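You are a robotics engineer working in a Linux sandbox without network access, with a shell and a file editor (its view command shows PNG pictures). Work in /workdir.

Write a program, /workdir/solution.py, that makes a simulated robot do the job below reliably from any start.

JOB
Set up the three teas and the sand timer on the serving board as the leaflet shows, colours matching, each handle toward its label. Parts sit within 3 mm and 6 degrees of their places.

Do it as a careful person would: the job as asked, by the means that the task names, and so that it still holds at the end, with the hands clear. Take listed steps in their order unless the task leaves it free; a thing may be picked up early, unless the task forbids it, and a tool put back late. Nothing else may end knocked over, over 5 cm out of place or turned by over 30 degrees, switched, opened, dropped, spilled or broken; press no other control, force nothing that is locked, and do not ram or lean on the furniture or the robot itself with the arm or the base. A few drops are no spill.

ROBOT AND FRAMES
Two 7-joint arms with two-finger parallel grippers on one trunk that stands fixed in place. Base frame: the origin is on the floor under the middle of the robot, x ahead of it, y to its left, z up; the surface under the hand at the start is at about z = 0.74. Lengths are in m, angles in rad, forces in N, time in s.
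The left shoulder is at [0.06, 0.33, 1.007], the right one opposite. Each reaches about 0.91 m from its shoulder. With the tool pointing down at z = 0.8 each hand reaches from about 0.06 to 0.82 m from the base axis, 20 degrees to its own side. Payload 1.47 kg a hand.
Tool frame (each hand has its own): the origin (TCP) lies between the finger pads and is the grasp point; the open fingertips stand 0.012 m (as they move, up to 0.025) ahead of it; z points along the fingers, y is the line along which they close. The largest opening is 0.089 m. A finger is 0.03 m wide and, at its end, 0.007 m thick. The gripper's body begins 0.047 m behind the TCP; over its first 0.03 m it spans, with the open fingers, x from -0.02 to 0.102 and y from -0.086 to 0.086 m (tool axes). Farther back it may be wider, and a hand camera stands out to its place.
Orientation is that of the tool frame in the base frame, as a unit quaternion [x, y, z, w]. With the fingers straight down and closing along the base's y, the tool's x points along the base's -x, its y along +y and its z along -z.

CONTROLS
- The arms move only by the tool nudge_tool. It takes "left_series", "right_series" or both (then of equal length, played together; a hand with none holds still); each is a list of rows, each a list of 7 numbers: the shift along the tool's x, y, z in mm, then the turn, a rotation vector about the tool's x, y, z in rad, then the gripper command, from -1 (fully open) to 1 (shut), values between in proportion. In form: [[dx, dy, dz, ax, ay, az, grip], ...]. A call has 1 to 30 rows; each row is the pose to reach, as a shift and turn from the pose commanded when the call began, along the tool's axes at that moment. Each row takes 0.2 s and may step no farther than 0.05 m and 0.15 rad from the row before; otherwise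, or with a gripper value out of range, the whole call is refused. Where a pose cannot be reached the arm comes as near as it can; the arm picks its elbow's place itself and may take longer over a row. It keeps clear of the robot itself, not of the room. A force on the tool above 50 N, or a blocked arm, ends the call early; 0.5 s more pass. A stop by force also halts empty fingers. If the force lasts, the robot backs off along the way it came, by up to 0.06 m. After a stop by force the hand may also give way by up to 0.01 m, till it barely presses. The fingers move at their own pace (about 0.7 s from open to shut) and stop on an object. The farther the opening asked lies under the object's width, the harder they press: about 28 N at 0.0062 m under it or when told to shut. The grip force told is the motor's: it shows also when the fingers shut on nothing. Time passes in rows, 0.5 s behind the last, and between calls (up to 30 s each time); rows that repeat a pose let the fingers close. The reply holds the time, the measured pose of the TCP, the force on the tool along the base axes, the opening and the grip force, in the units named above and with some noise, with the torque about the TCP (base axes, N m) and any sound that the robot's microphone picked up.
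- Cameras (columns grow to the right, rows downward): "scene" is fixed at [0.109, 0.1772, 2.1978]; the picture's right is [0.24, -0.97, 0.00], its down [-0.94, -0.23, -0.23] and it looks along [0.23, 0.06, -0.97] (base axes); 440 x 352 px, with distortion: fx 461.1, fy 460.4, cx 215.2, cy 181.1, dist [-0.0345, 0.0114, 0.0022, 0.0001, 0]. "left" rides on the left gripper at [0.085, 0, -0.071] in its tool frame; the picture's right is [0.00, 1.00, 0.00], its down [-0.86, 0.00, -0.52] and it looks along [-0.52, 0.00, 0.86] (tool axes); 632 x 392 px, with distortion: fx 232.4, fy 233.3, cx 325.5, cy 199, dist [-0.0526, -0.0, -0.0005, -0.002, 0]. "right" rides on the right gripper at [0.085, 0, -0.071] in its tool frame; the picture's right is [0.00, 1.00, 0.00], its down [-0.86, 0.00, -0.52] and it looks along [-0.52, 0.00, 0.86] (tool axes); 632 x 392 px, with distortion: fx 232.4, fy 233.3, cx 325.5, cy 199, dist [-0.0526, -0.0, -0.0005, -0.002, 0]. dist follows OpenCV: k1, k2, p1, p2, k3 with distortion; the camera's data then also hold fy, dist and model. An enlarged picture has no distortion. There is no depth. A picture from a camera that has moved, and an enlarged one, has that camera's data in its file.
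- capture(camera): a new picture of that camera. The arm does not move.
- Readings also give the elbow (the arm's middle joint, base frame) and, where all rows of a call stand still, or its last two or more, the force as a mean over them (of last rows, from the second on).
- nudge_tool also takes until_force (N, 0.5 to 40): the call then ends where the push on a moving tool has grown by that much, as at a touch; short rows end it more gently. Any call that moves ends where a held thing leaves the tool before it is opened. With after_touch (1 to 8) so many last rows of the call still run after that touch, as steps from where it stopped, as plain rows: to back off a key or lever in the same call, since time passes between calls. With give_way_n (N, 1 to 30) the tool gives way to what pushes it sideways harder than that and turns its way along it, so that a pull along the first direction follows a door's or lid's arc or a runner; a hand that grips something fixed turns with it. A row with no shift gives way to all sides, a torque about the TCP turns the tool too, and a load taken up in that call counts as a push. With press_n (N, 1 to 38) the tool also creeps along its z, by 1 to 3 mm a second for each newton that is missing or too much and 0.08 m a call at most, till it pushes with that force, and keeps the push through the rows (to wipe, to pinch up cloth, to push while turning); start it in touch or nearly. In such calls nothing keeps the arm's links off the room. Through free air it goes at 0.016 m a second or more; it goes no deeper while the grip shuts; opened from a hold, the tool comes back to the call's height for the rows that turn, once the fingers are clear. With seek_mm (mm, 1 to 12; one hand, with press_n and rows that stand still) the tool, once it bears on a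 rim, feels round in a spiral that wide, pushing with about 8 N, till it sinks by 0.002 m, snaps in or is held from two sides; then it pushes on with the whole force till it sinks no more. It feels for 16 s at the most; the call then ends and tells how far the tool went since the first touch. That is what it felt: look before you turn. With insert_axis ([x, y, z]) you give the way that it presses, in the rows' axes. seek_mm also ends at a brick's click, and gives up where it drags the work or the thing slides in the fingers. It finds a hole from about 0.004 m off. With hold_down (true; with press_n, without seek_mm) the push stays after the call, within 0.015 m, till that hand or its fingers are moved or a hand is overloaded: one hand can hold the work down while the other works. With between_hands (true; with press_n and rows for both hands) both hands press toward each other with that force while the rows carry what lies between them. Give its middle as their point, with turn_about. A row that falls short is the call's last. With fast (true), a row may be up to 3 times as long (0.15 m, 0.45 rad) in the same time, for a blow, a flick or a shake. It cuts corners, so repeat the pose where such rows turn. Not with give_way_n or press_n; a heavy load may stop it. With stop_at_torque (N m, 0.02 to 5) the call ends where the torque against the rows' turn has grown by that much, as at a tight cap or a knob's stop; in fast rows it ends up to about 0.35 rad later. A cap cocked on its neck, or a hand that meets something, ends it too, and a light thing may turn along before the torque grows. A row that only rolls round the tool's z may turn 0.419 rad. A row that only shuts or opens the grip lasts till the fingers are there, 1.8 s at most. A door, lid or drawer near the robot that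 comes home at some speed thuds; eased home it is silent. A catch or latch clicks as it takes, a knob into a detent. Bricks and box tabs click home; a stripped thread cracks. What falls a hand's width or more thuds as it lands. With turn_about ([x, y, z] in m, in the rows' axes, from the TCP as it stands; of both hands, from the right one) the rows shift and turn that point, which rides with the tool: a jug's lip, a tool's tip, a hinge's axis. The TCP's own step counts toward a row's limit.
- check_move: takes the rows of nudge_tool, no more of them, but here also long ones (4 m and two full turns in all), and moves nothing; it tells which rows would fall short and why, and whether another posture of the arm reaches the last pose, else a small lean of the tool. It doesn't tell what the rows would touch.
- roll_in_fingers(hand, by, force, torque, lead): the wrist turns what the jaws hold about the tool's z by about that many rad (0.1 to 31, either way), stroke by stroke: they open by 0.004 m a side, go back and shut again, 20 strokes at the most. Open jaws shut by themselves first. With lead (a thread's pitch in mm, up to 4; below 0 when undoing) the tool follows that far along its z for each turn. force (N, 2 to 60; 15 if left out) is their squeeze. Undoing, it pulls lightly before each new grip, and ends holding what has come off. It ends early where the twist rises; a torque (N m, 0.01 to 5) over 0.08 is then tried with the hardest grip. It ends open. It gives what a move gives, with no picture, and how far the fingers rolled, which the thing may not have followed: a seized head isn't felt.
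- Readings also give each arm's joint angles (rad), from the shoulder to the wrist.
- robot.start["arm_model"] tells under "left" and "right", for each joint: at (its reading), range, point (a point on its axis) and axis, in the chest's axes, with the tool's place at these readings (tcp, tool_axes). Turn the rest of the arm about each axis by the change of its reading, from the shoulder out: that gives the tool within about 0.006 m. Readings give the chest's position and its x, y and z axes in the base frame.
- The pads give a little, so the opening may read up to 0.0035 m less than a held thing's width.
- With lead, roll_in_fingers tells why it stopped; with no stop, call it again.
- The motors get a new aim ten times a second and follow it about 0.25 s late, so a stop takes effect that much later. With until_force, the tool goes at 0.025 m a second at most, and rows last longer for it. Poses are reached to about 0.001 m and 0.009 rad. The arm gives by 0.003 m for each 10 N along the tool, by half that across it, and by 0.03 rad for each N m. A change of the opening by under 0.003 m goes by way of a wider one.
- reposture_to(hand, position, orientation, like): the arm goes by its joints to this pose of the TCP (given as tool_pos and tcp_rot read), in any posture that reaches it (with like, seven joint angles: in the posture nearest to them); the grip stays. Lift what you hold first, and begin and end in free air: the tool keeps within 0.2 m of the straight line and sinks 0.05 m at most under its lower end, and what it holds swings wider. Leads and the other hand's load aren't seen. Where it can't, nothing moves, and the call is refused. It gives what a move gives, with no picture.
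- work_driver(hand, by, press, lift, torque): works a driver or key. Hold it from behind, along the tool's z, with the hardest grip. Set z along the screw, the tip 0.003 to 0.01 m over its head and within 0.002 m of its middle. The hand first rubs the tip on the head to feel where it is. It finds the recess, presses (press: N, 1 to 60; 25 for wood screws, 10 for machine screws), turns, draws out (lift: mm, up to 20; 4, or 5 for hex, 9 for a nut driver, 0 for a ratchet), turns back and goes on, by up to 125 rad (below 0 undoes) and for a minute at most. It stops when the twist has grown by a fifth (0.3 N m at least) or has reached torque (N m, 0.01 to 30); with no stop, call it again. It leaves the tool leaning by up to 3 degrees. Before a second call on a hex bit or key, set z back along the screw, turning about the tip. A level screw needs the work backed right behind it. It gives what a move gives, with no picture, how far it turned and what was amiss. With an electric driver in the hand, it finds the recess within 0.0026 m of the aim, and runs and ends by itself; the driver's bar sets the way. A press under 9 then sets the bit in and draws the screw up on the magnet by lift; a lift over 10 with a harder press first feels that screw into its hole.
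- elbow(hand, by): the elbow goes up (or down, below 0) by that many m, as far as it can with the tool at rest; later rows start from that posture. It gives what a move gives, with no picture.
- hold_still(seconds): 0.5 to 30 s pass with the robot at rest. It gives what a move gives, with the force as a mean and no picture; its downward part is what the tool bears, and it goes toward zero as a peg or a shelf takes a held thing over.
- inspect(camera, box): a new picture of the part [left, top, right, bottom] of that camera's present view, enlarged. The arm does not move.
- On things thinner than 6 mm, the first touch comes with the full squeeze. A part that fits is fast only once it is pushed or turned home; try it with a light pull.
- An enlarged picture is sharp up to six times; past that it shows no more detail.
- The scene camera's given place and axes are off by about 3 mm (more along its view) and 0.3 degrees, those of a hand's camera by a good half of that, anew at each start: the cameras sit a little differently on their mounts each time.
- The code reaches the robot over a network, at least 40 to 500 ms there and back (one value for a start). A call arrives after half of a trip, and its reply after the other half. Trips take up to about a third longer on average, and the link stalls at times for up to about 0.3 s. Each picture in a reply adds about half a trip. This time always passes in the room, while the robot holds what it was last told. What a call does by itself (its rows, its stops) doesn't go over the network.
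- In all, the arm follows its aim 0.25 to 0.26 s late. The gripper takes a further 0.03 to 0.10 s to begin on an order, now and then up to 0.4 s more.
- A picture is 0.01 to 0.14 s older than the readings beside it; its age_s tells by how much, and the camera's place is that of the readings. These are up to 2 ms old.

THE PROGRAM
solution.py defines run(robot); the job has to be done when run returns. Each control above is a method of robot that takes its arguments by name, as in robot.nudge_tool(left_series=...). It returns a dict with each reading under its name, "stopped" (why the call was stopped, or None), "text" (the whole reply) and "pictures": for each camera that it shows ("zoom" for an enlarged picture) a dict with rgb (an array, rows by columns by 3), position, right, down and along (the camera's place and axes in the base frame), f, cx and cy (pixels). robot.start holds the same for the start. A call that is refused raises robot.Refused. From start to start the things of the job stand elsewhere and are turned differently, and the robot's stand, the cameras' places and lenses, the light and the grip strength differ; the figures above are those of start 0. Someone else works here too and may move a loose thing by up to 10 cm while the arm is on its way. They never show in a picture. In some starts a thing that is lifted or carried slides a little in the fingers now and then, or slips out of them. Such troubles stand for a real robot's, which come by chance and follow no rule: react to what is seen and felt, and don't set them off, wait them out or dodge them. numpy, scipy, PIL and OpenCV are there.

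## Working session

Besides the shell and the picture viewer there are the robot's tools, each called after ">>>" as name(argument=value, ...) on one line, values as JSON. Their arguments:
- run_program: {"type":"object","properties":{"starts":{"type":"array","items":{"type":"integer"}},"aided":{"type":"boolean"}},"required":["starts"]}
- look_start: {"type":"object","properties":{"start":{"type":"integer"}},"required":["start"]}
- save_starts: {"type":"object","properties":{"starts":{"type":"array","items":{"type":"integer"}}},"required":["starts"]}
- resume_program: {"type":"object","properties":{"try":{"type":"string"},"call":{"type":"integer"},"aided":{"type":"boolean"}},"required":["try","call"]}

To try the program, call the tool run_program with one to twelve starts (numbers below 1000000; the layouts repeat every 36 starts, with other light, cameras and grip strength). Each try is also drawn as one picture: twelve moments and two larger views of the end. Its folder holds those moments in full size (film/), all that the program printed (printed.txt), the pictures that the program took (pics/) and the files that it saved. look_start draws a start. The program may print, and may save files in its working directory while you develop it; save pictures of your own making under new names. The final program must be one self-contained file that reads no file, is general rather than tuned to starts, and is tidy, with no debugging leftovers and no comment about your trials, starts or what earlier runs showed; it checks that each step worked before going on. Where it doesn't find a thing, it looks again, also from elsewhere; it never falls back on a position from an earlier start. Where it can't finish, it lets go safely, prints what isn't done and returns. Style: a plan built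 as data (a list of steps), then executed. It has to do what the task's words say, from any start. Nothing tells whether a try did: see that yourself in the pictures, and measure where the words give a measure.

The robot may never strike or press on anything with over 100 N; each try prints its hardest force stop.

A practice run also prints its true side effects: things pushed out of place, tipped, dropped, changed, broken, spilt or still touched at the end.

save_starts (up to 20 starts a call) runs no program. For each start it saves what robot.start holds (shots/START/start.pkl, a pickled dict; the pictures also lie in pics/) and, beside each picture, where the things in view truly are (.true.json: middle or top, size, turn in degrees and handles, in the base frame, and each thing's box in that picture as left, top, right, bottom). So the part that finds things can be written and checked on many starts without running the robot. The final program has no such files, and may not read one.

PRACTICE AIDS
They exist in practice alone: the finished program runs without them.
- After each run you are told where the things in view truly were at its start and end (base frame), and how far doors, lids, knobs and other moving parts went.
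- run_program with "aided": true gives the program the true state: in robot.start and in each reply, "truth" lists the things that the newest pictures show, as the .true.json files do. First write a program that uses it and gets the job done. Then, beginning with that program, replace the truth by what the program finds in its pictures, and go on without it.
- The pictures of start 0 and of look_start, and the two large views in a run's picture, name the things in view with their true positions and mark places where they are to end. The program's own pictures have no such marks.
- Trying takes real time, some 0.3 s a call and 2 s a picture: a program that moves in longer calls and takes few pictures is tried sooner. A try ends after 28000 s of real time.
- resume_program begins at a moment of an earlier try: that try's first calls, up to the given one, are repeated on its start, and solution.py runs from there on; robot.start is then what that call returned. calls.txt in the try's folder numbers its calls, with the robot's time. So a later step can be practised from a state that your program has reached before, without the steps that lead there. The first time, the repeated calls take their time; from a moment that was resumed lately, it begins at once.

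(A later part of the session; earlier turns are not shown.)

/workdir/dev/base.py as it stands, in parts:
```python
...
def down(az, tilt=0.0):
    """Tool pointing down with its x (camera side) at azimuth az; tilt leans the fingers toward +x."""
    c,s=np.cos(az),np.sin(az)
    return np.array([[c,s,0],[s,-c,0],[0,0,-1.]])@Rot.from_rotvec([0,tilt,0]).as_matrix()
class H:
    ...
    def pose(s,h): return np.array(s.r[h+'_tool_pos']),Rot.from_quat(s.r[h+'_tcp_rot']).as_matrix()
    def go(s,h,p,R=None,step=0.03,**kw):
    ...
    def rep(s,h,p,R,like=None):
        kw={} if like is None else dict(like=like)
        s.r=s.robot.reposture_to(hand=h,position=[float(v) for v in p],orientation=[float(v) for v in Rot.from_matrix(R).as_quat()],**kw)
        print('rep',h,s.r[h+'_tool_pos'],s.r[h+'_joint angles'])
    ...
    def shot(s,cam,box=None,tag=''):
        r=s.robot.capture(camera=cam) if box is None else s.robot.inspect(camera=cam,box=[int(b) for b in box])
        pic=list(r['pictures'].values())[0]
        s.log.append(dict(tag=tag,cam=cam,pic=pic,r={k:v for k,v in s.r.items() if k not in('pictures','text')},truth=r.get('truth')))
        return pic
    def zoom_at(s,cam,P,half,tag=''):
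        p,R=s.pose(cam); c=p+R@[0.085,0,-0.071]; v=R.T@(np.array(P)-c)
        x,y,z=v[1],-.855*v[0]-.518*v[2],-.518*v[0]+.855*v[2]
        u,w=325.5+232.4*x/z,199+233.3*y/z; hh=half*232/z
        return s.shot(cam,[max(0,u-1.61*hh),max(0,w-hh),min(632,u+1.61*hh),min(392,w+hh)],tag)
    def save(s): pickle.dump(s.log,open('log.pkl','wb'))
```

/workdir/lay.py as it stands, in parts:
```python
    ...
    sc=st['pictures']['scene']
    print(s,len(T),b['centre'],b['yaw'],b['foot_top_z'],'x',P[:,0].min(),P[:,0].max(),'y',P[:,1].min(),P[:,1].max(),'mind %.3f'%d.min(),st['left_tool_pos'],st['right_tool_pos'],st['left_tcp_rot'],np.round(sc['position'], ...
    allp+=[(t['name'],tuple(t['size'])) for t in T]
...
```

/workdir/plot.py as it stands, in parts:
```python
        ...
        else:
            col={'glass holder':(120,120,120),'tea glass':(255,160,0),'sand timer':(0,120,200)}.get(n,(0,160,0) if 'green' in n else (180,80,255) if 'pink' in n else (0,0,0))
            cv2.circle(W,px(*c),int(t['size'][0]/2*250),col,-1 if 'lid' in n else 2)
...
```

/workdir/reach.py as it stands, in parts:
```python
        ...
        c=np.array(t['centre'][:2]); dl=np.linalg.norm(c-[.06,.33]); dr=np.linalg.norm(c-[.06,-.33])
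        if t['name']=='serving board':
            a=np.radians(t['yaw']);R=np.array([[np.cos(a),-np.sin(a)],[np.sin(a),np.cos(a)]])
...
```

View /workdir/v/a.png

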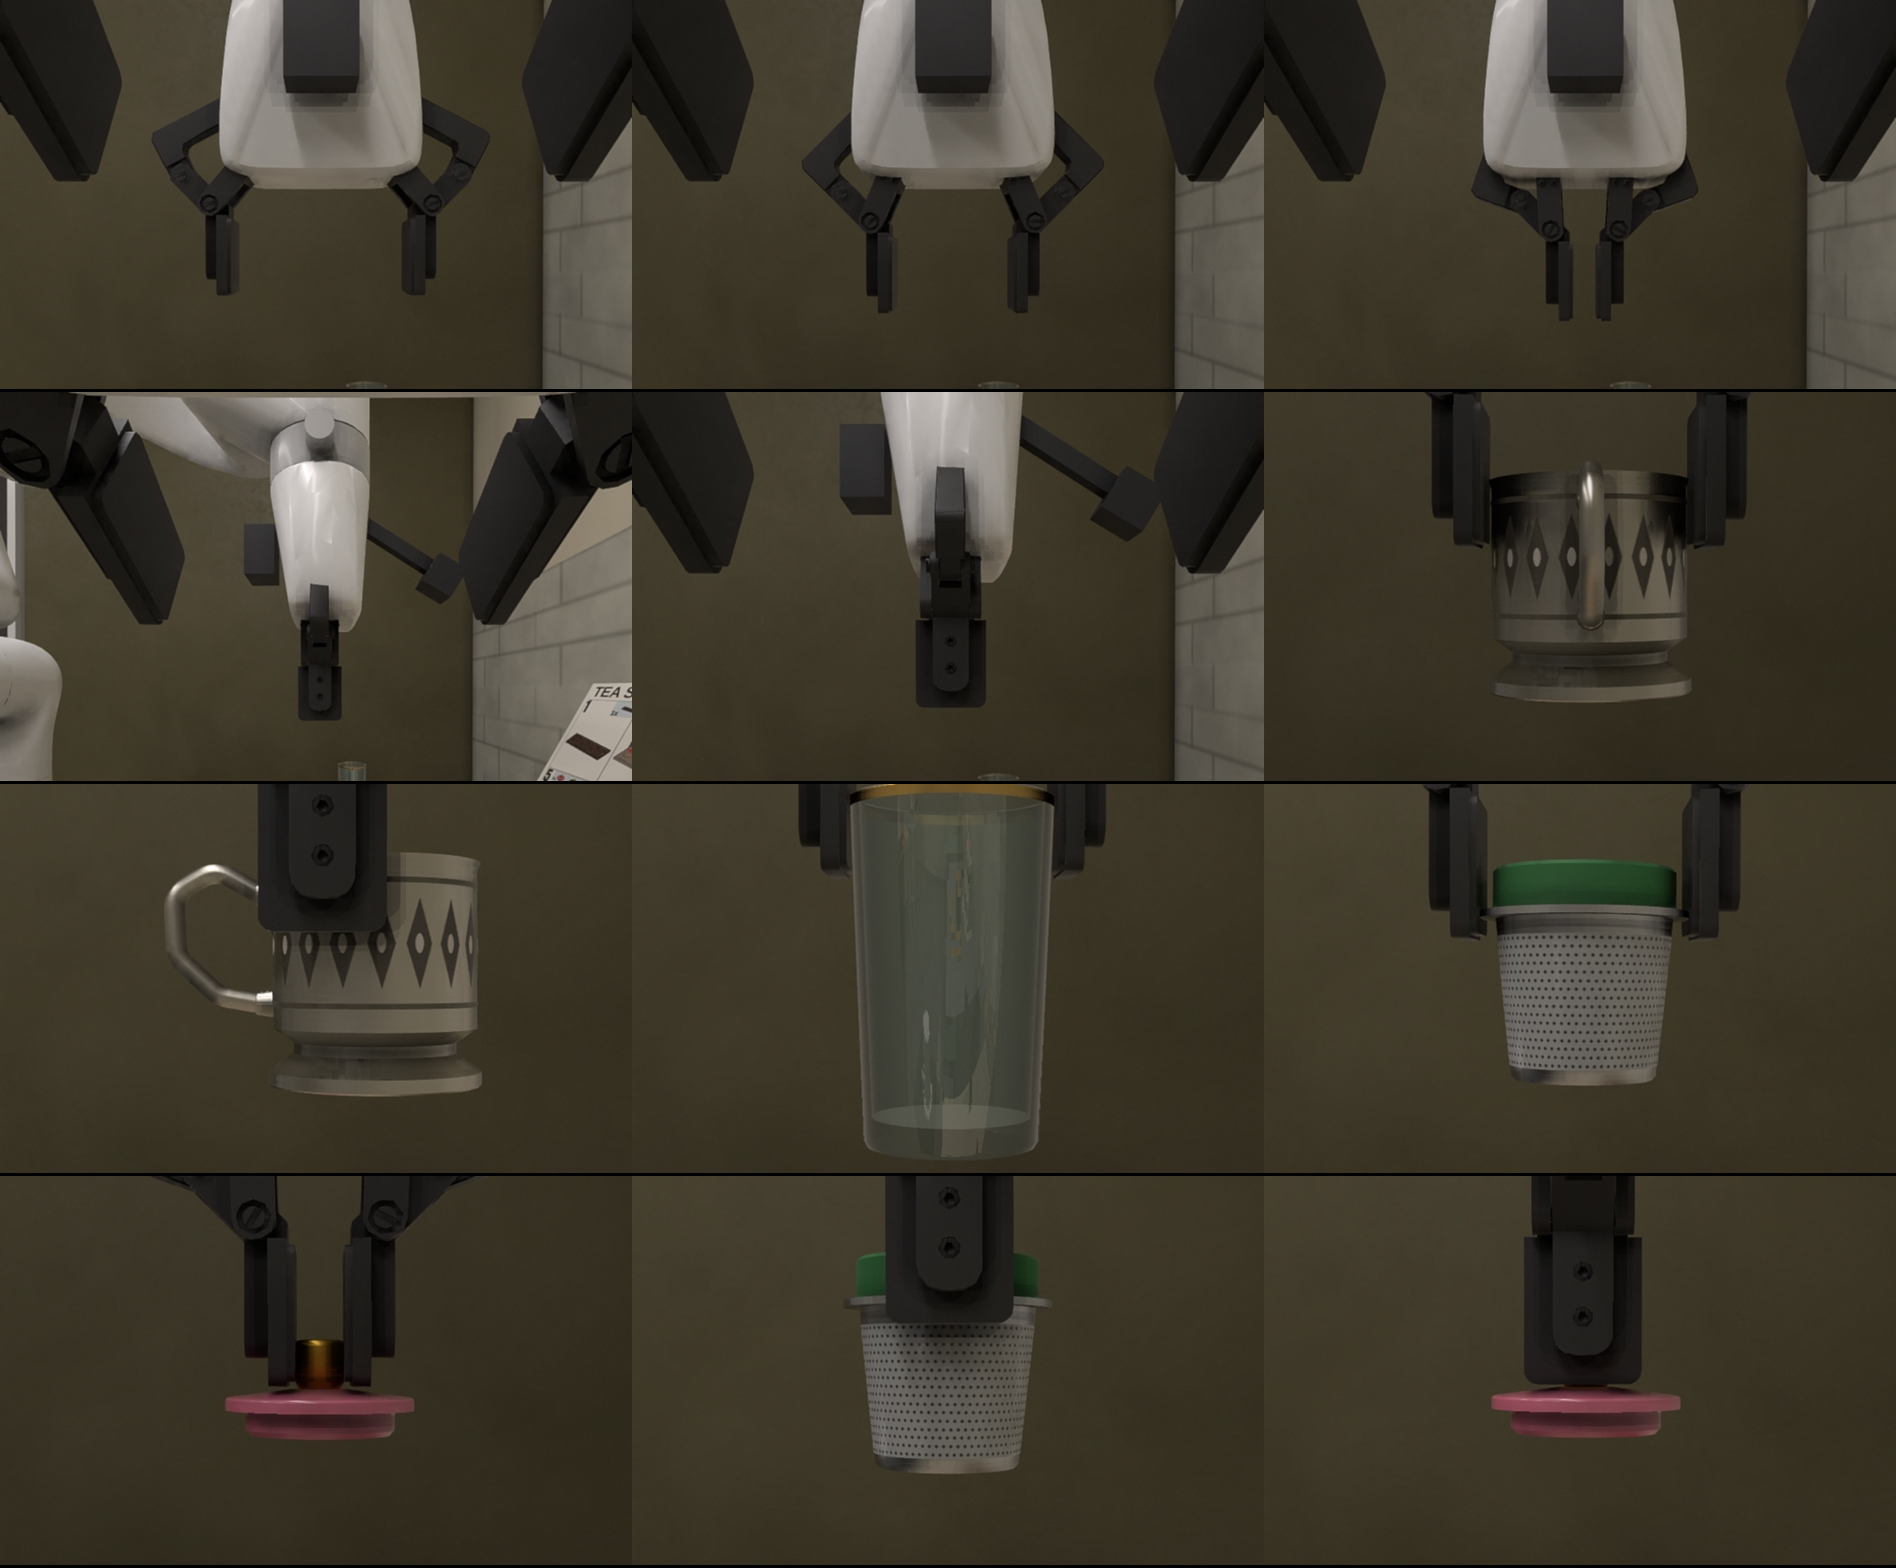

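View /workdir/v/b.png

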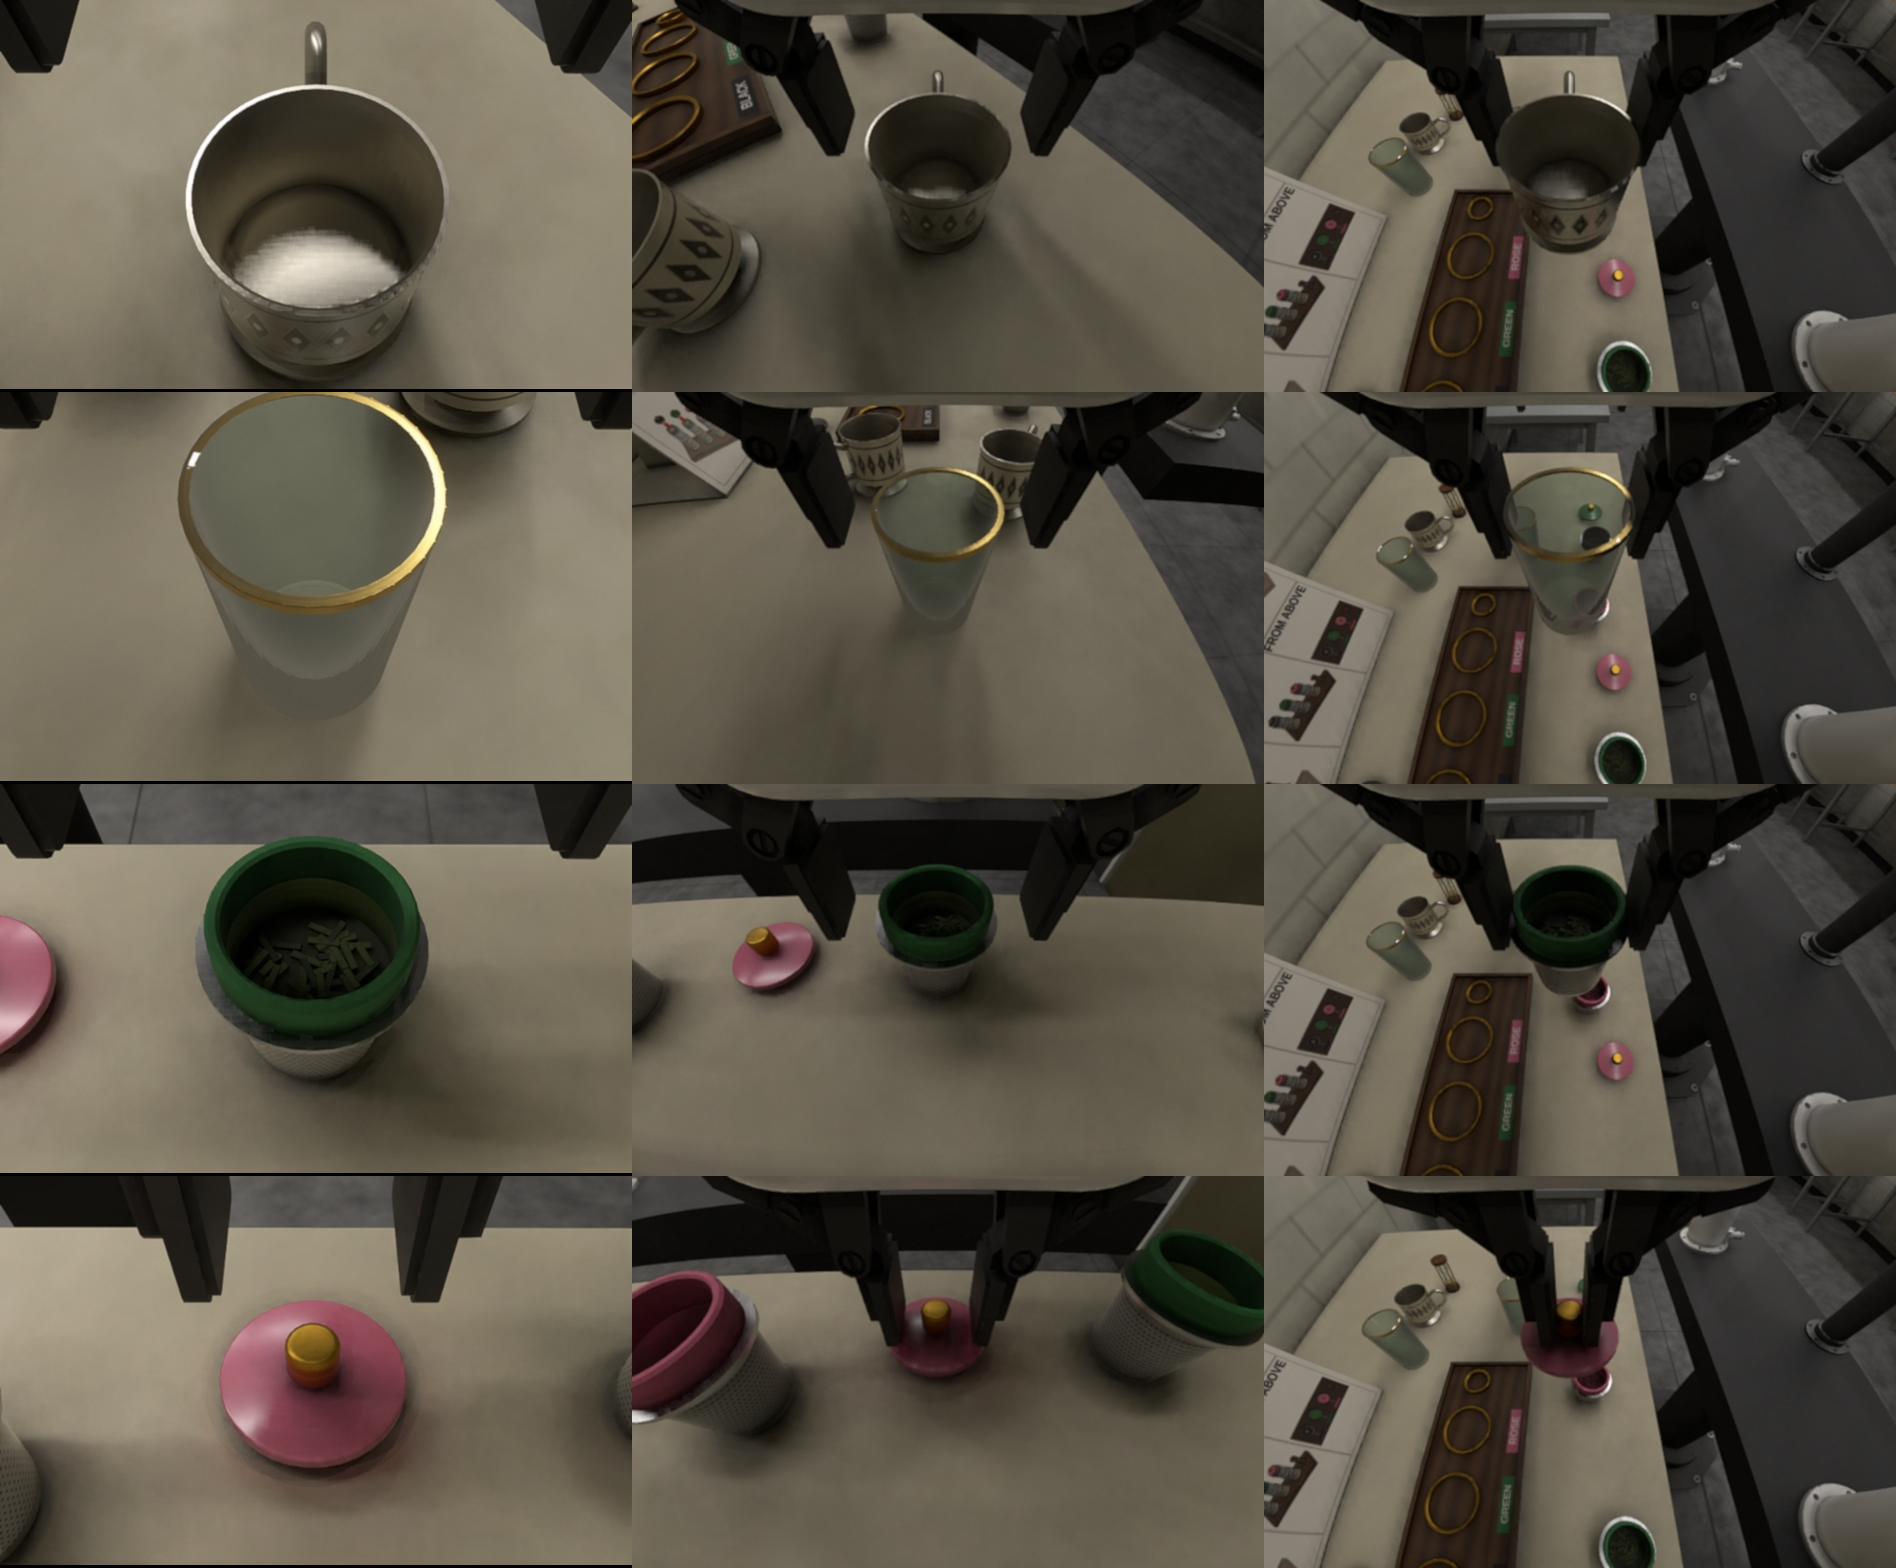

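```bash
cd /workdir; cat > dev/grid.py <<'E'
import pickle,numpy as np,cv2
from scipy.spatial.transform import Rotation as Rot
L=pickle.load(open('runs/005_start0/log.pkl','rb'))
def proj(pic,P):
    d=P-pic['position']; z=d@pic['along']
    return pic['cx']+pic['f']*(d@pic['right'])/z, pic['cy']+pic['f']*(d@pic['down'])/z
def ortho(k,ox,z0,z1,half,s=7):
    l=L[k];p=np.array(l['r']['left_tool_pos'])
    X,Z=np.meshgrid(np.arange(-half,half,1/s),np.arange(z1,z0,-1/s))
    P=np.stack([p[0]+(X+ox)/1000,np.full_like(X,p[1]),p[2]+Z/1000],-1)
    u,v=proj(l['pic'],P)
    im=cv2.remap(l['pic']['rgb'],u.astype('f4'),v.astype('f4'),cv2.INTER_CUBIC)
    im=np.clip((im/255.)**.7*300,0,255).astype('u1')
    for x in range(-half//10*10,half,10):
        c=int((x+half)*s); im[::3,max(c,0)]=(0,255,255); cv2.putText(im,str(x),(c+2,12),0,.4,(255,255,0))
    for z in range(z0//10*10,z1+1,10):
        r=int((z1-z)*s)
        if 0<=r<im.shape[0]: im[r,::3]=(0,255,255); cv2.putText(im,str(z),(2,r-2),0,.4,(255,255,0))
    return im
a=np.hstack([ortho(9,15,-72,10,65),ortho(17,0,-72,10,35),ortho(22,0,-72,10,35)])
b=np.hstack([ortho(12,0,-105,10,35,s=6),ortho(1,0,-35,80,85,s=6),ortho(4,20,-35,80,40,s=6)])
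W=np.zeros((a.shape[0]+b.shape[0],max(a.shape[1],b.shape[1]),3),'u1');W[:a.shape[0],:a.shape[1]]=a;W[a.shape[0]:,:b.shape[1]]=b
cv2.imwrite('v/a.png',W[...,::-1])
E
python3 dev/grid.py
```

```text
(no output)
```

View /workdir/v/a.png

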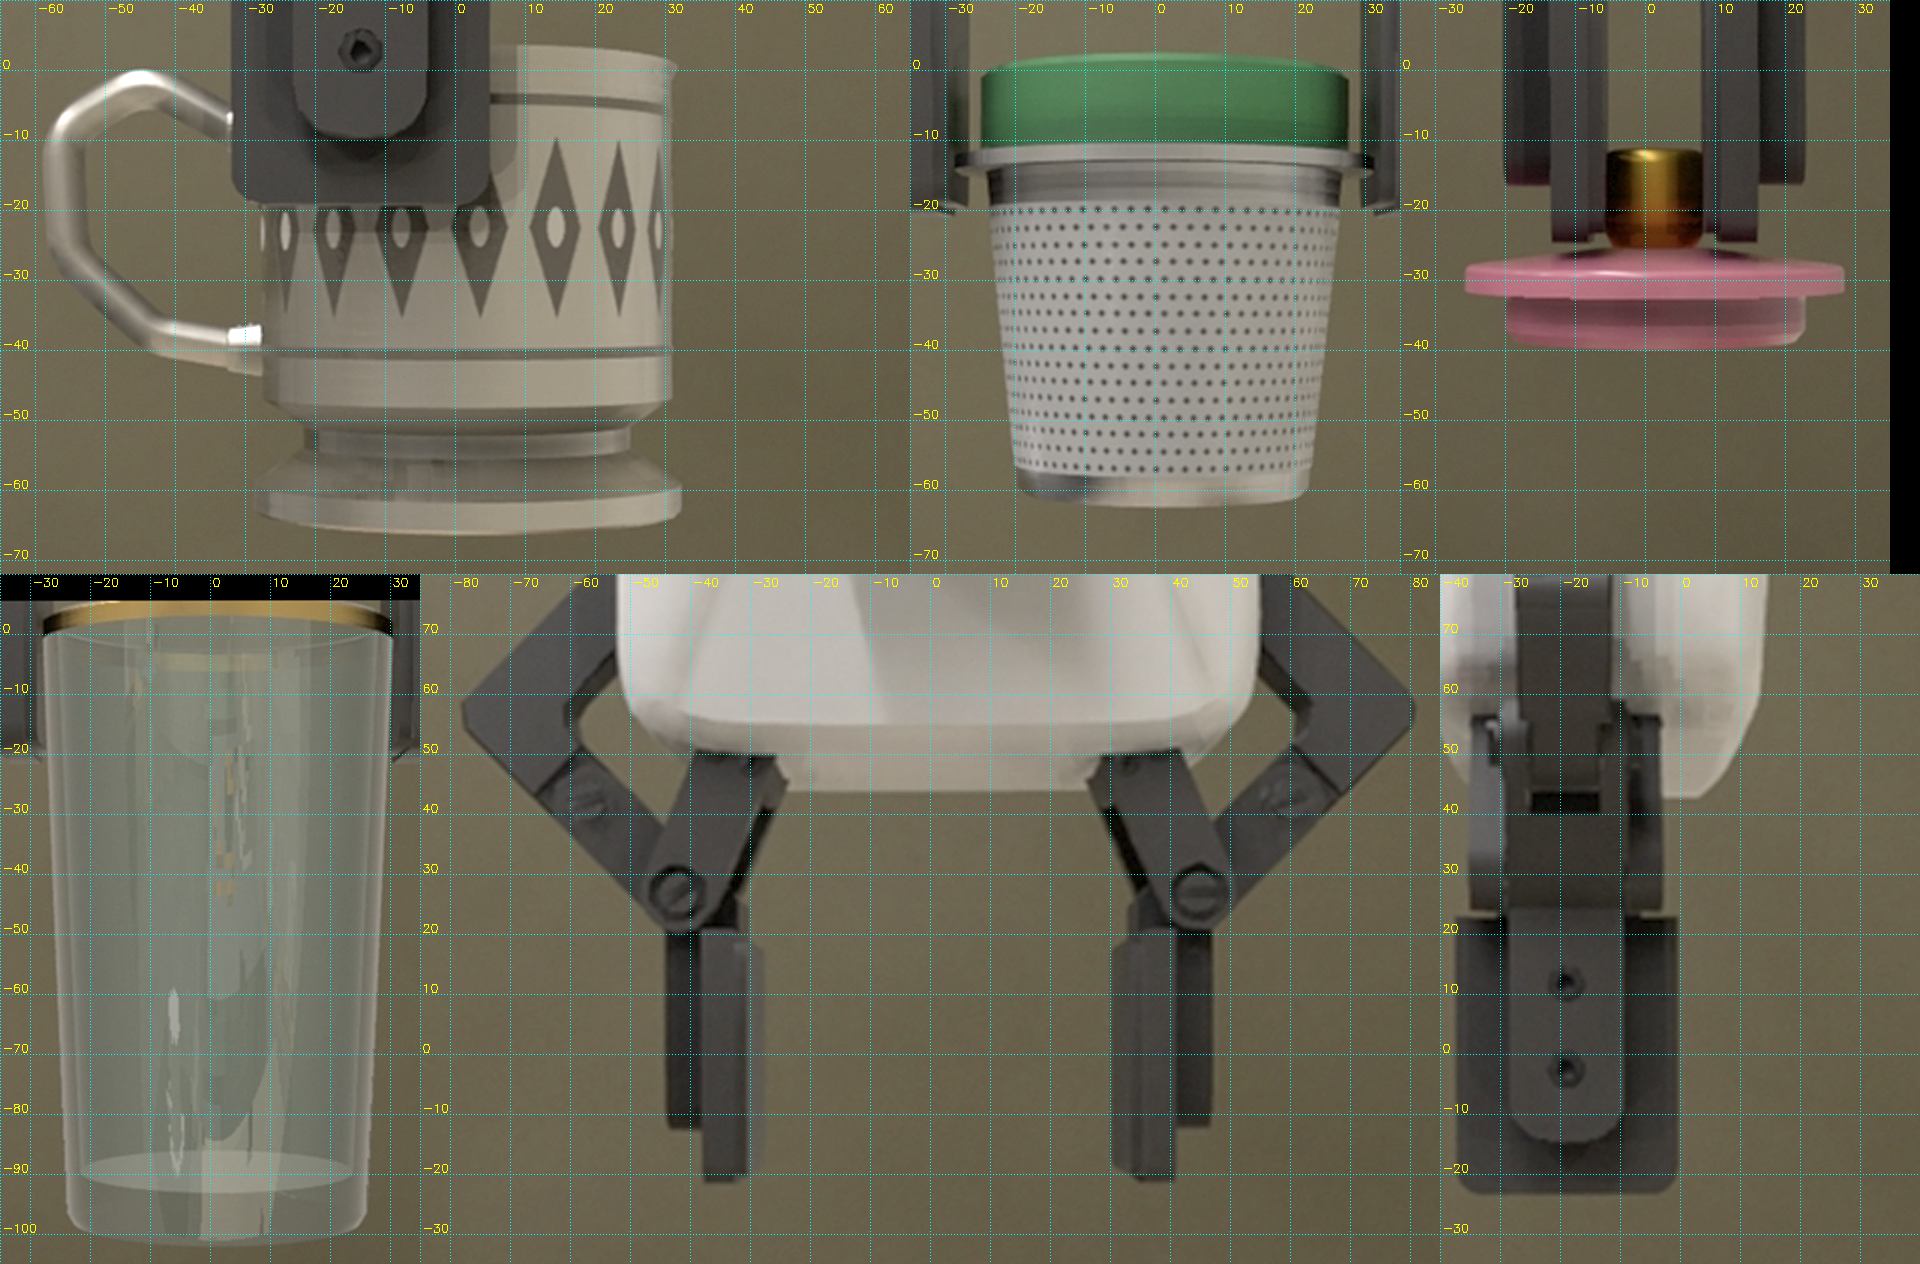

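```bash
cd /workdir
cat dev/base.py > solution.py; cat >> solution.py <<'E'
def run(robot):
    h=H(robot); T=robot.start['truth']
    for a in('left','right'):
        p,R=h.pose(a); h.go(a,[p[0],p[1],1.15])
    R=down(0,np.radians(15)); off=R@[0.085,0,-0.071]
    def at(x,y): return np.array([x,y,1.24])-off
    h.rep('right',at(.43,-.35),R,like=[0,-.5,0,2,0,1.4,0])
    h.rep('left',at(.43,.3),R,like=[0,-.5,0,2,0,1.4,0])
    box=[130,0,520,240]
    for x,yl,yr in[(.43,.3,-.35),(.43,.62,-.02),(.73,.60,-.06),(.76,.3,-.35)]:
        h.go('left',at(x,yl),R,step=.045);h.go('right',at(x,yr),R,step=.045)
        h.shot('left',box,'survey');h.shot('right',box,'survey')
    h.go('right',at(.35,-.5),R,step=.045)
    h.go('left',at(.35,.6),R,step=.045)
    h.shot('scene',tag='scene')
    b=[t for t in T if t['name']=='serving board'][0]; c=np.array(b['centre'])
    for az,z,dy in[(0,.93,0),(-1.5,.9,.05),(-2.8,.93,0),(0,.84,.08),(0,.84,-.08),(1.5,.9,-.05),(2.8,.84,-.1)]:
        h.go('left',[c[0],c[1]+dy,z],down(az*.5)); h.go('left',[c[0],c[1]+dy,z],down(az))
        h.zoom_at('left',c+[0,dy,0],0.12 if z>.85 else .07,'board')
    h.go('left',[.5,.4,1.05],down(1.5))
    h.go('left',[.7,.72,0.95],down(1.5,-.5)); h.shot('left',tag='leaf')
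    h.go('left',[.5,.4,1.1],down(1.5))
    t=np.array([t for t in T if t['name']=='sand timer'][0]['centre'])
    h.go('right',t+[0,0,.13],down(0)); h.zoom_at('right',t,.06,'timer')
    h.go('right',t+[0,0,.08],down(-1.5,-.4)); h.zoom_at('right',t,.05,'timer')
    h.save()
E
```

```text
(no output)
```

>>> run_program(starts=[0], aided=true)

```text
start 0: the program ran to its end; ended at 84 s after 52 calls; force stops 0; side effects: none; picture: runs/006_start0/film.png
truly, at the start (base frame, m): serving board middle [0.555, 0.25, 0.75], turned -90.0 degrees; glass holder middle [0.564, 0.528, 0.772], turned 132.0 degrees; tea glass middle [0.487, 0.676, 0.789], turned 70.0 degrees; black strainer middle [0.374, -0.014, 0.769], turned 4.0 degrees; black strainer lid middle [0.678, 0.388, 0.753], turned -36.0 degrees; glass holder middle [0.412, 0.541, 0.772], turned -34.0 degrees; tea glass middle [0.705, 0.051, 0.789], turned -65.0 degrees; green strainer middle [0.361, 0.323, 0.769], turned -125.0 degrees; green strainer lid middle [0.377, -0.134, 0.753], turned -49.0 degrees; glass holder middle [0.704, -0.055, 0.772], turned -77.0 degrees; tea glass middle [0.509, -0.019, 0.789], turned -29.0 degrees; pink strainer middle [0.389, 0.12, 0.769], turned -165.0 degrees; pink strainer lid middle [0.353, 0.214, 0.753], turned 76.0 degrees; sand timer middle [0.685, -0.138, 0.778], turned 55.0 degrees
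truly, at the end (base frame, m): serving board middle [0.555, 0.25, 0.75], turned -90.0 degrees; glass holder middle [0.564, 0.528, 0.772], turned 132.0 degrees; tea glass middle [0.487, 0.676, 0.789], turned 70.0 degrees; black strainer middle [0.374, -0.014, 0.769], turned 4.0 degrees; black strainer lid middle [0.678, 0.388, 0.753], turned -36.0 degrees; glass holder middle [0.412, 0.541, 0.772], turned -34.0 degrees; tea glass middle [0.705, 0.051, 0.789], turned -65.0 degrees; green strainer middle [0.361, 0.323, 0.769], turned -125.0 degrees; green strainer lid middle [0.377, -0.134, 0.753], turned -49.0 degrees; glass holder middle [0.704, -0.055, 0.772], turned -77.0 degrees; tea glass middle [0.509, -0.019, 0.789], turned -29.0 degrees; pink strainer middle [0.389, 0.12, 0.769], turned -165.0 degrees; pink strainer lid middle [0.353, 0.214, 0.753], turned 76.0 degrees; sand timer middle [0.685, -0.138, 0.778], turned 55.0 degrees; tea leaflet middle [0.833, 0.328, 0.873], turned -89.0 degrees
0.0
go right [ 0.6963 -0.35    1.1494] err mm [0.8 0.1 0.1] rot [ 0.0022  0.003  -0.0017] None [0.3, 0.3, 0.0] 0.0888 0.1
go right [ 0.2863 -0.5     1.1494] err mm [-0.3  1.6 -2.9] rot [ 0.0017 -0.0012  0.0022] None [0.0, 0.2, 0.7] 0.0888 0.1
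go left [0.2863 0.6    1.1494] err mm [ 1.6 -0.5 -2.2] rot [-0.0079  0.009  -0.001 ] None [0.7, -0.4, -0.2] 0.0889 0.0
go left [0.555 0.25  0.93 ] err mm [-0.4  0.4 -3.4] rot [ 0.004 -0.008  0.004] None [-0.1, -0.4, 0.7] 0.0889 0.0
go left [0.555 0.25  0.93 ] err mm [-0.6  0.7  0.7] rot [ 0.006  0.002 -0.006] None [0.3, -0.2, -1.1] 0.0889 0.1
go left [0.555 0.3   0.9  ] err mm [-2.3 -0.8 -0.3] rot [-0.0045 -0.0004  0.0036] None [-1.1, -0.4, -0.8] 0.0889 0.1
go left [0.555 0.3   0.9  ] err mm [1.7 0.2 0.4] rot [0.0014 0.0015 0.0015] None [0.1, -0.3, 0.0] 0.0889 0.1
go left [0.555 0.25  0.93 ] err mm [0.1 1.4 0.5] rot [0.0056 0.0005 0.0023] None [0.3, -0.1, -0.4] 0.0889 0.1
go left [0.555 0.25  0.93 ] err mm [-0.3 -0.7  0.1] rot [0.0036 0.0026 0.0021] None [-0.3, -0.3, 0.2] 0.0889 0.0
go left [0.555 0.33  0.84 ] err mm [-0.4 -1.7 -1.5] rot [ 0.004 -0.004 -0.002] None [0.7, 0.1, -0.4] 0.0889 0.0
go left [0.555 0.33  0.84 ] err mm [0.  1.2 1.3] rot [-0.006 -0.002 -0.002] None [0.5, 0.4, 0.9] 0.0889 0.1
go left [0.555 0.17  0.84 ] err mm [ 0.   0.3 -2.2] rot [ 0.008  0.006 -0.002] None [-0.4, -0.2, -0.1] 0.0889 0.2
go left [0.555 0.17  0.84 ] err mm [-0.2  0.   1.2] rot [-0.004 -0.002 -0.002] None [0.7, -0.1, 0.6] 0.0889 0.0
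go left [0.555 0.2   0.9  ] err mm [0.4 0.3 0. ] rot [-0.003  -0.0033  0.0009] None [0.5, 1.0, -0.4] 0.0889 0.0
go left [0.555 0.2   0.9  ] err mm [0.4 0.  0.2] rot [-0.0042  0.0016  0.0014] None [-0.2, 0.3, -1.0] 0.0889 0.1
go left [0.555 0.15  0.84 ] err mm [ 0.   0.5 -2.7] rot [0.0077 0.0064 0.0021] None [-0.6, 0.1, -0.5] 0.0889 0.1
go left [0.555 0.15  0.84 ] err mm [-0.5 -1.3  2.3] rot [ 0.0039 -0.0007  0.0002] None [0.5, 0.0, 0.7] 0.0889 0.2
go left [0.5  0.4  1.05] err mm [-1.5  0.6 -0.1] rot [-0.0014  0.0015 -0.0029] None [-0.9, -0.6, -0.2] 0.0889 0.0
go left [0.7  0.72 0.95] err mm [ -65.9 -107.    32.4] rot [-0.0029  0.1688 -0.0042] None [-0.6, 0.1, 0.2] 0.0889 0.0
go left [0.5 0.4 1.1] err mm [-1.1  1.1  0.6] rot [-0.0001 -0.0028  0.0042] None [0.4, -0.7, 0.1] 0.0889 0.0
go right [ 0.685 -0.138  0.908] err mm [-0.9 -1.2  4.1] rot [0. 0. 0.] None [-0.5, 0.5, -0.7] 0.0888 0.1
go right [ 0.685 -0.138  0.858] err mm [ 0.2  2.3 -1.6] rot [-0.0009 -0.0004  0.0031] None [0.4, -0.8, 0.3] 0.0888 0.1
```

```bash
cd /workdir; cat > dev/sheet.py <<'E'
import pickle,sys
from PIL import Image
def sheet(ims,name,cols=3,scale=1.0):
    w,h=int(632*scale),int(392*scale)
    W=Image.new('RGB',(w*cols,h*((len(ims)+cols-1)//cols)))
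    for i,im in enumerate(ims):
        im=Image.fromarray(im); im=im.resize((int(im.width*scale),int(im.height*scale)),Image.LANCZOS)
        W.paste(im,(w*(i%cols),h*(i//cols)))
    W.save(name)
E
python3 -c "
import sys;sys.path.insert(0,'dev')
from sheet import *
L=pickle.load(open('runs/006_start0/log.pkl','rb'))
sheet([l['pic']['rgb'] for l in L[:9]],'v/a.png',scale=.85)
sheet([l['pic']['rgb'] for l in L[9:] if l['tag']!='leaf'],'v/b.png',scale=.85)
print(L[0]['pic']['f'],L[0]['pic']['cy'])
"
```

```text
342.6 324.3
```

View /workdir/v/a.png

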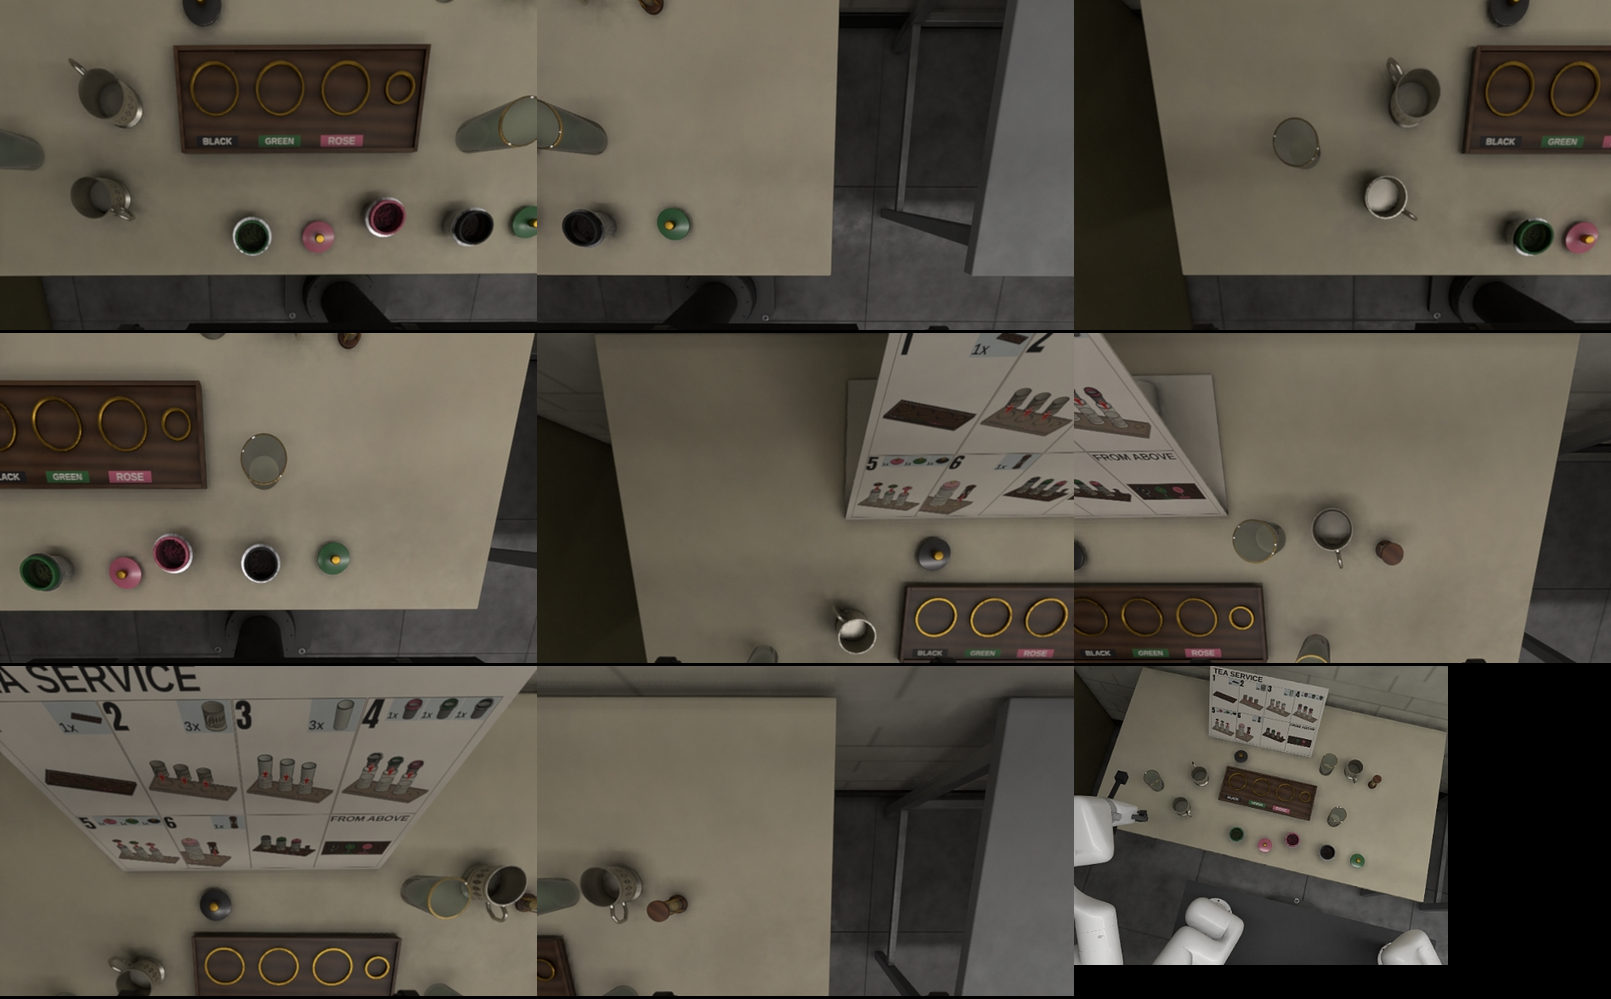

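View /workdir/v/b.png

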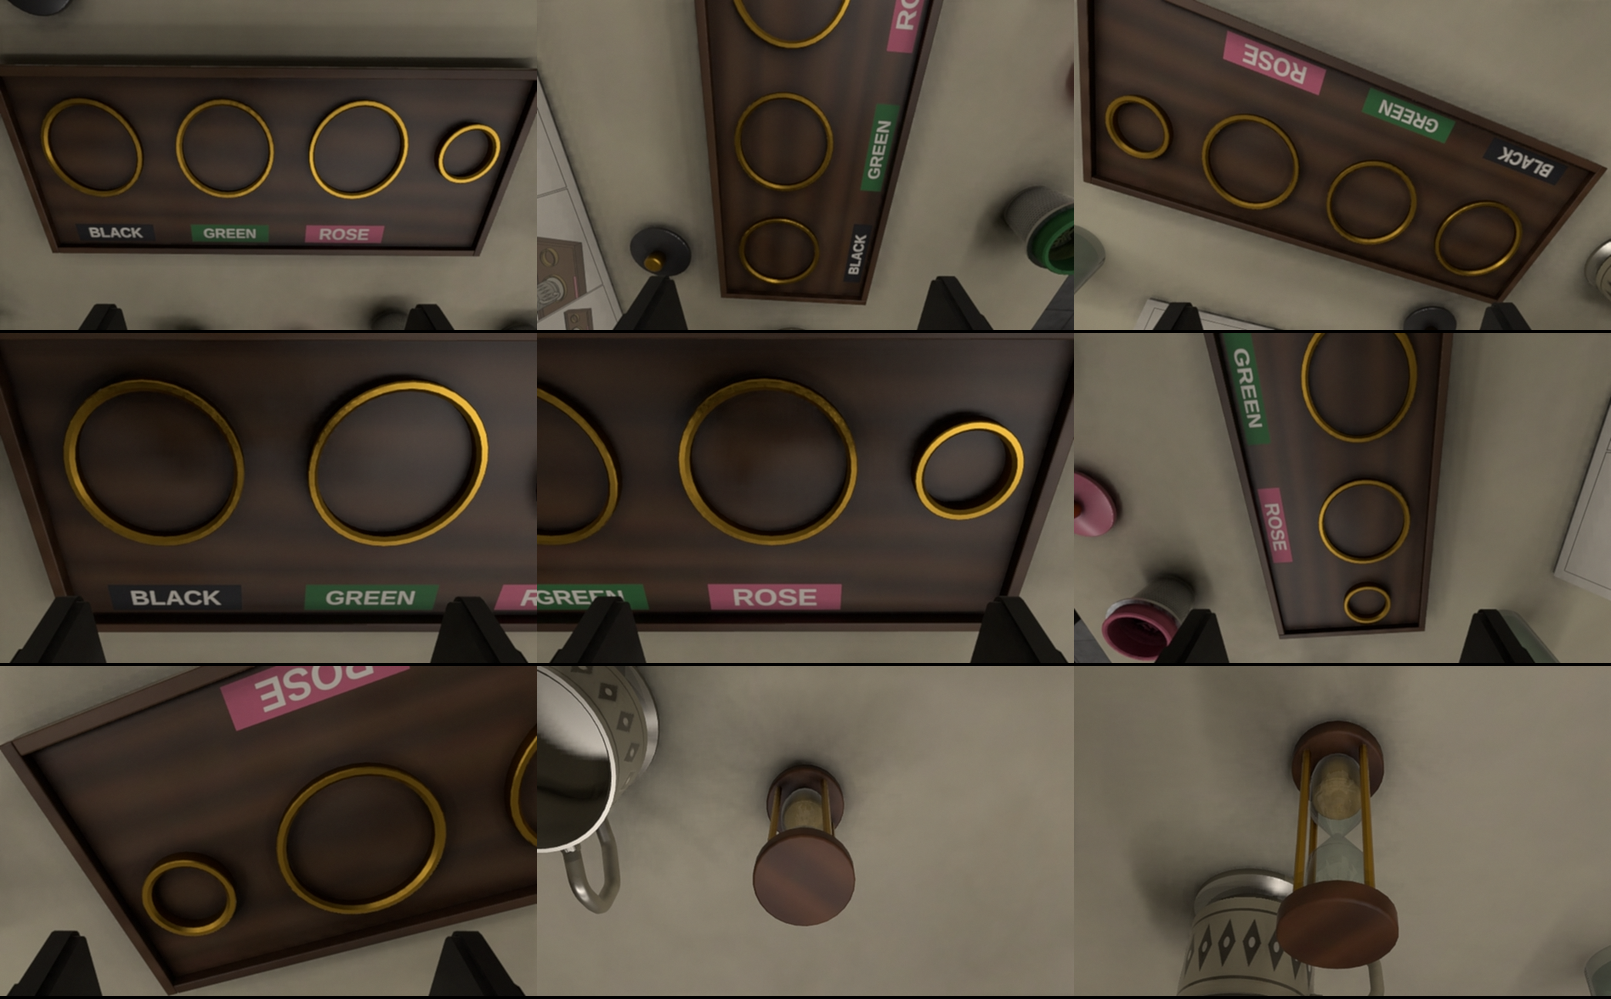

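```bash
cd /workdir; cat > dev/grid2.py <<'E'
import pickle,numpy as np,cv2
from scipy.optimize import least_squares
from scipy.spatial.transform import Rotation as Rot
from scipy.ndimage import map_coordinates
L=[l for l in pickle.load(open('runs/006_start0/log.pkl','rb')) if l['tag']=='board']
def cam(pic,c):
    R=np.c_[pic['right'],pic['down'],pic['along']]
    return pic['position']+R@c[:3], R@Rot.from_rotvec(c[3:]).as_matrix()
def proj(pic,P,c):
    p,R=cam(pic,c); d=(P-p)@R
    return pic['cx']+pic['f']*d[...,0]/d[...,2], pic['cy']+pic['f']*d[...,1]/d[...,2]
def gold(pic):
    a=pic['rgb'].astype('f4'); return cv2.GaussianBlur((a[...,0]+a[...,1])/2-a[...,2],(0,0),.7)
G=[gold(l['pic']) for l in L]
x=np.r_[np.zeros(6),.755,.577,.375,.577,.285,.577,.195,.577,.115,.034,.02]
for it in range(6):
    obs=[]
    for l,g in zip(L,G):
        for k in range(4):
            r=x[15+(k==3)]; a=np.linspace(0,2*np.pi,60,endpoint=False)[:,None]; d=np.linspace(-.007,.007,71)[None]
            P=np.stack([x[7+2*k]+(r+d)*np.cos(a),x[8+2*k]+(r+d)*np.sin(a),x[6]+0*d*a],-1)
            u,v=proj(l['pic'],P,x[:6]); ok=(u.min(1)>2)&(u.max(1)<629)&(v.min(1)>2)&(v.max(1)<386)
            s=map_coordinates(g,[v,u],order=1); w=(s>(s.max(1,keepdims=True)*.6+np.median(s,1,keepdims=True)*.4))*1.
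            ok&=s.max(1)-np.median(s,1)>12
            obs.append((l['pic'],k,((u*w).sum(1)/w.sum(1))[ok],((v*w).sum(1)/w.sum(1))[ok],w.sum(1)[ok]*.2))
    def res(x):
        o=[x[:3]/.002*.3,x[3:6]/.003*.3]
        for pic,k,u,v,_ in obs:
            p,R=cam(pic,x[:6]); d=np.c_[(u-pic['cx'])/pic['f'],(v-pic['cy'])/pic['f'],np.ones_like(u)]@R.T
            Q=p+d*((x[6]-p[2])/d[:,2])[:,None]; o.append((np.linalg.norm(Q[:,:2]-x[7+2*k:9+2*k],axis=1)-x[15+(k==3)])*1000)
        return np.concatenate(o)
    s=least_squares(res,x,loss='soft_l1',f_scale=.2,x_scale=.001); x=s.x
print(np.round(x*1000,2),np.std(s.fun),np.median(np.abs(s.fun)),np.median(np.concatenate([o[4] for o in obs])))
def ortho(k,z,u0,u1,v0,v1,s):
    U,V=np.meshgrid(np.arange(u0,u1,1/s),np.arange(v1,v0,-1/s))
    P=np.stack([.555+V/1000,.25-U/1000,z+0*U],-1); u,v=proj(L[k]['pic'],P,x[:6])
    im=cv2.remap(L[k]['pic']['rgb'],u.astype('f4'),v.astype('f4'),cv2.INTER_CUBIC); im=np.clip((im/255.)**.6*330,0,255).astype('u1')
    for a in range(u0,u1,10): im[::4,int((a-u0)*s)]=(0,255,255); cv2.putText(im,str(a),(int((a-u0)*s)+2,12),0,.35,(255,255,0))
    for a in range(v0+10,v1+1,10): im[int((v1-a)*s),::4]=(0,255,255); cv2.putText(im,str(a),(2,int((v1-a)*s)-2),0,.35,(255,255,0))
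    return im
a=ortho(0,.752,-190,190,-80,80,4.5)
b=np.hstack([ortho(4,x[6],10,190,-20,70,4.75),ortho(6,x[6],10,190,-20,70,4.75)])
cv2.imwrite('v/a.png',np.vstack([a,b])[...,::-1])
E
python3 dev/grid2.py
```

```text
[ 1.1000e-01  8.6000e-01  9.0000e-02 -5.7800e+00 -1.2200e+00 -1.5900e+00
  7.6099e+02  5.7168e+02  3.7369e+02  5.7143e+02  2.7896e+02  5.7123e+02
  1.8405e+02  5.7092e+02  1.0485e+02  3.3160e+01  1.9380e+01] 0.479712990692297 0.23252532935559567 3.0/workdir/dev/grid2.py:25: RuntimeWarning: invalid value encountered in divide
  obs.append((l['pic'],k,((u*w).sum(1)/w.sum(1))[ok],((v*w).sum(1)/w.sum(1))[ok],w.sum(1)[ok]*.2))
```

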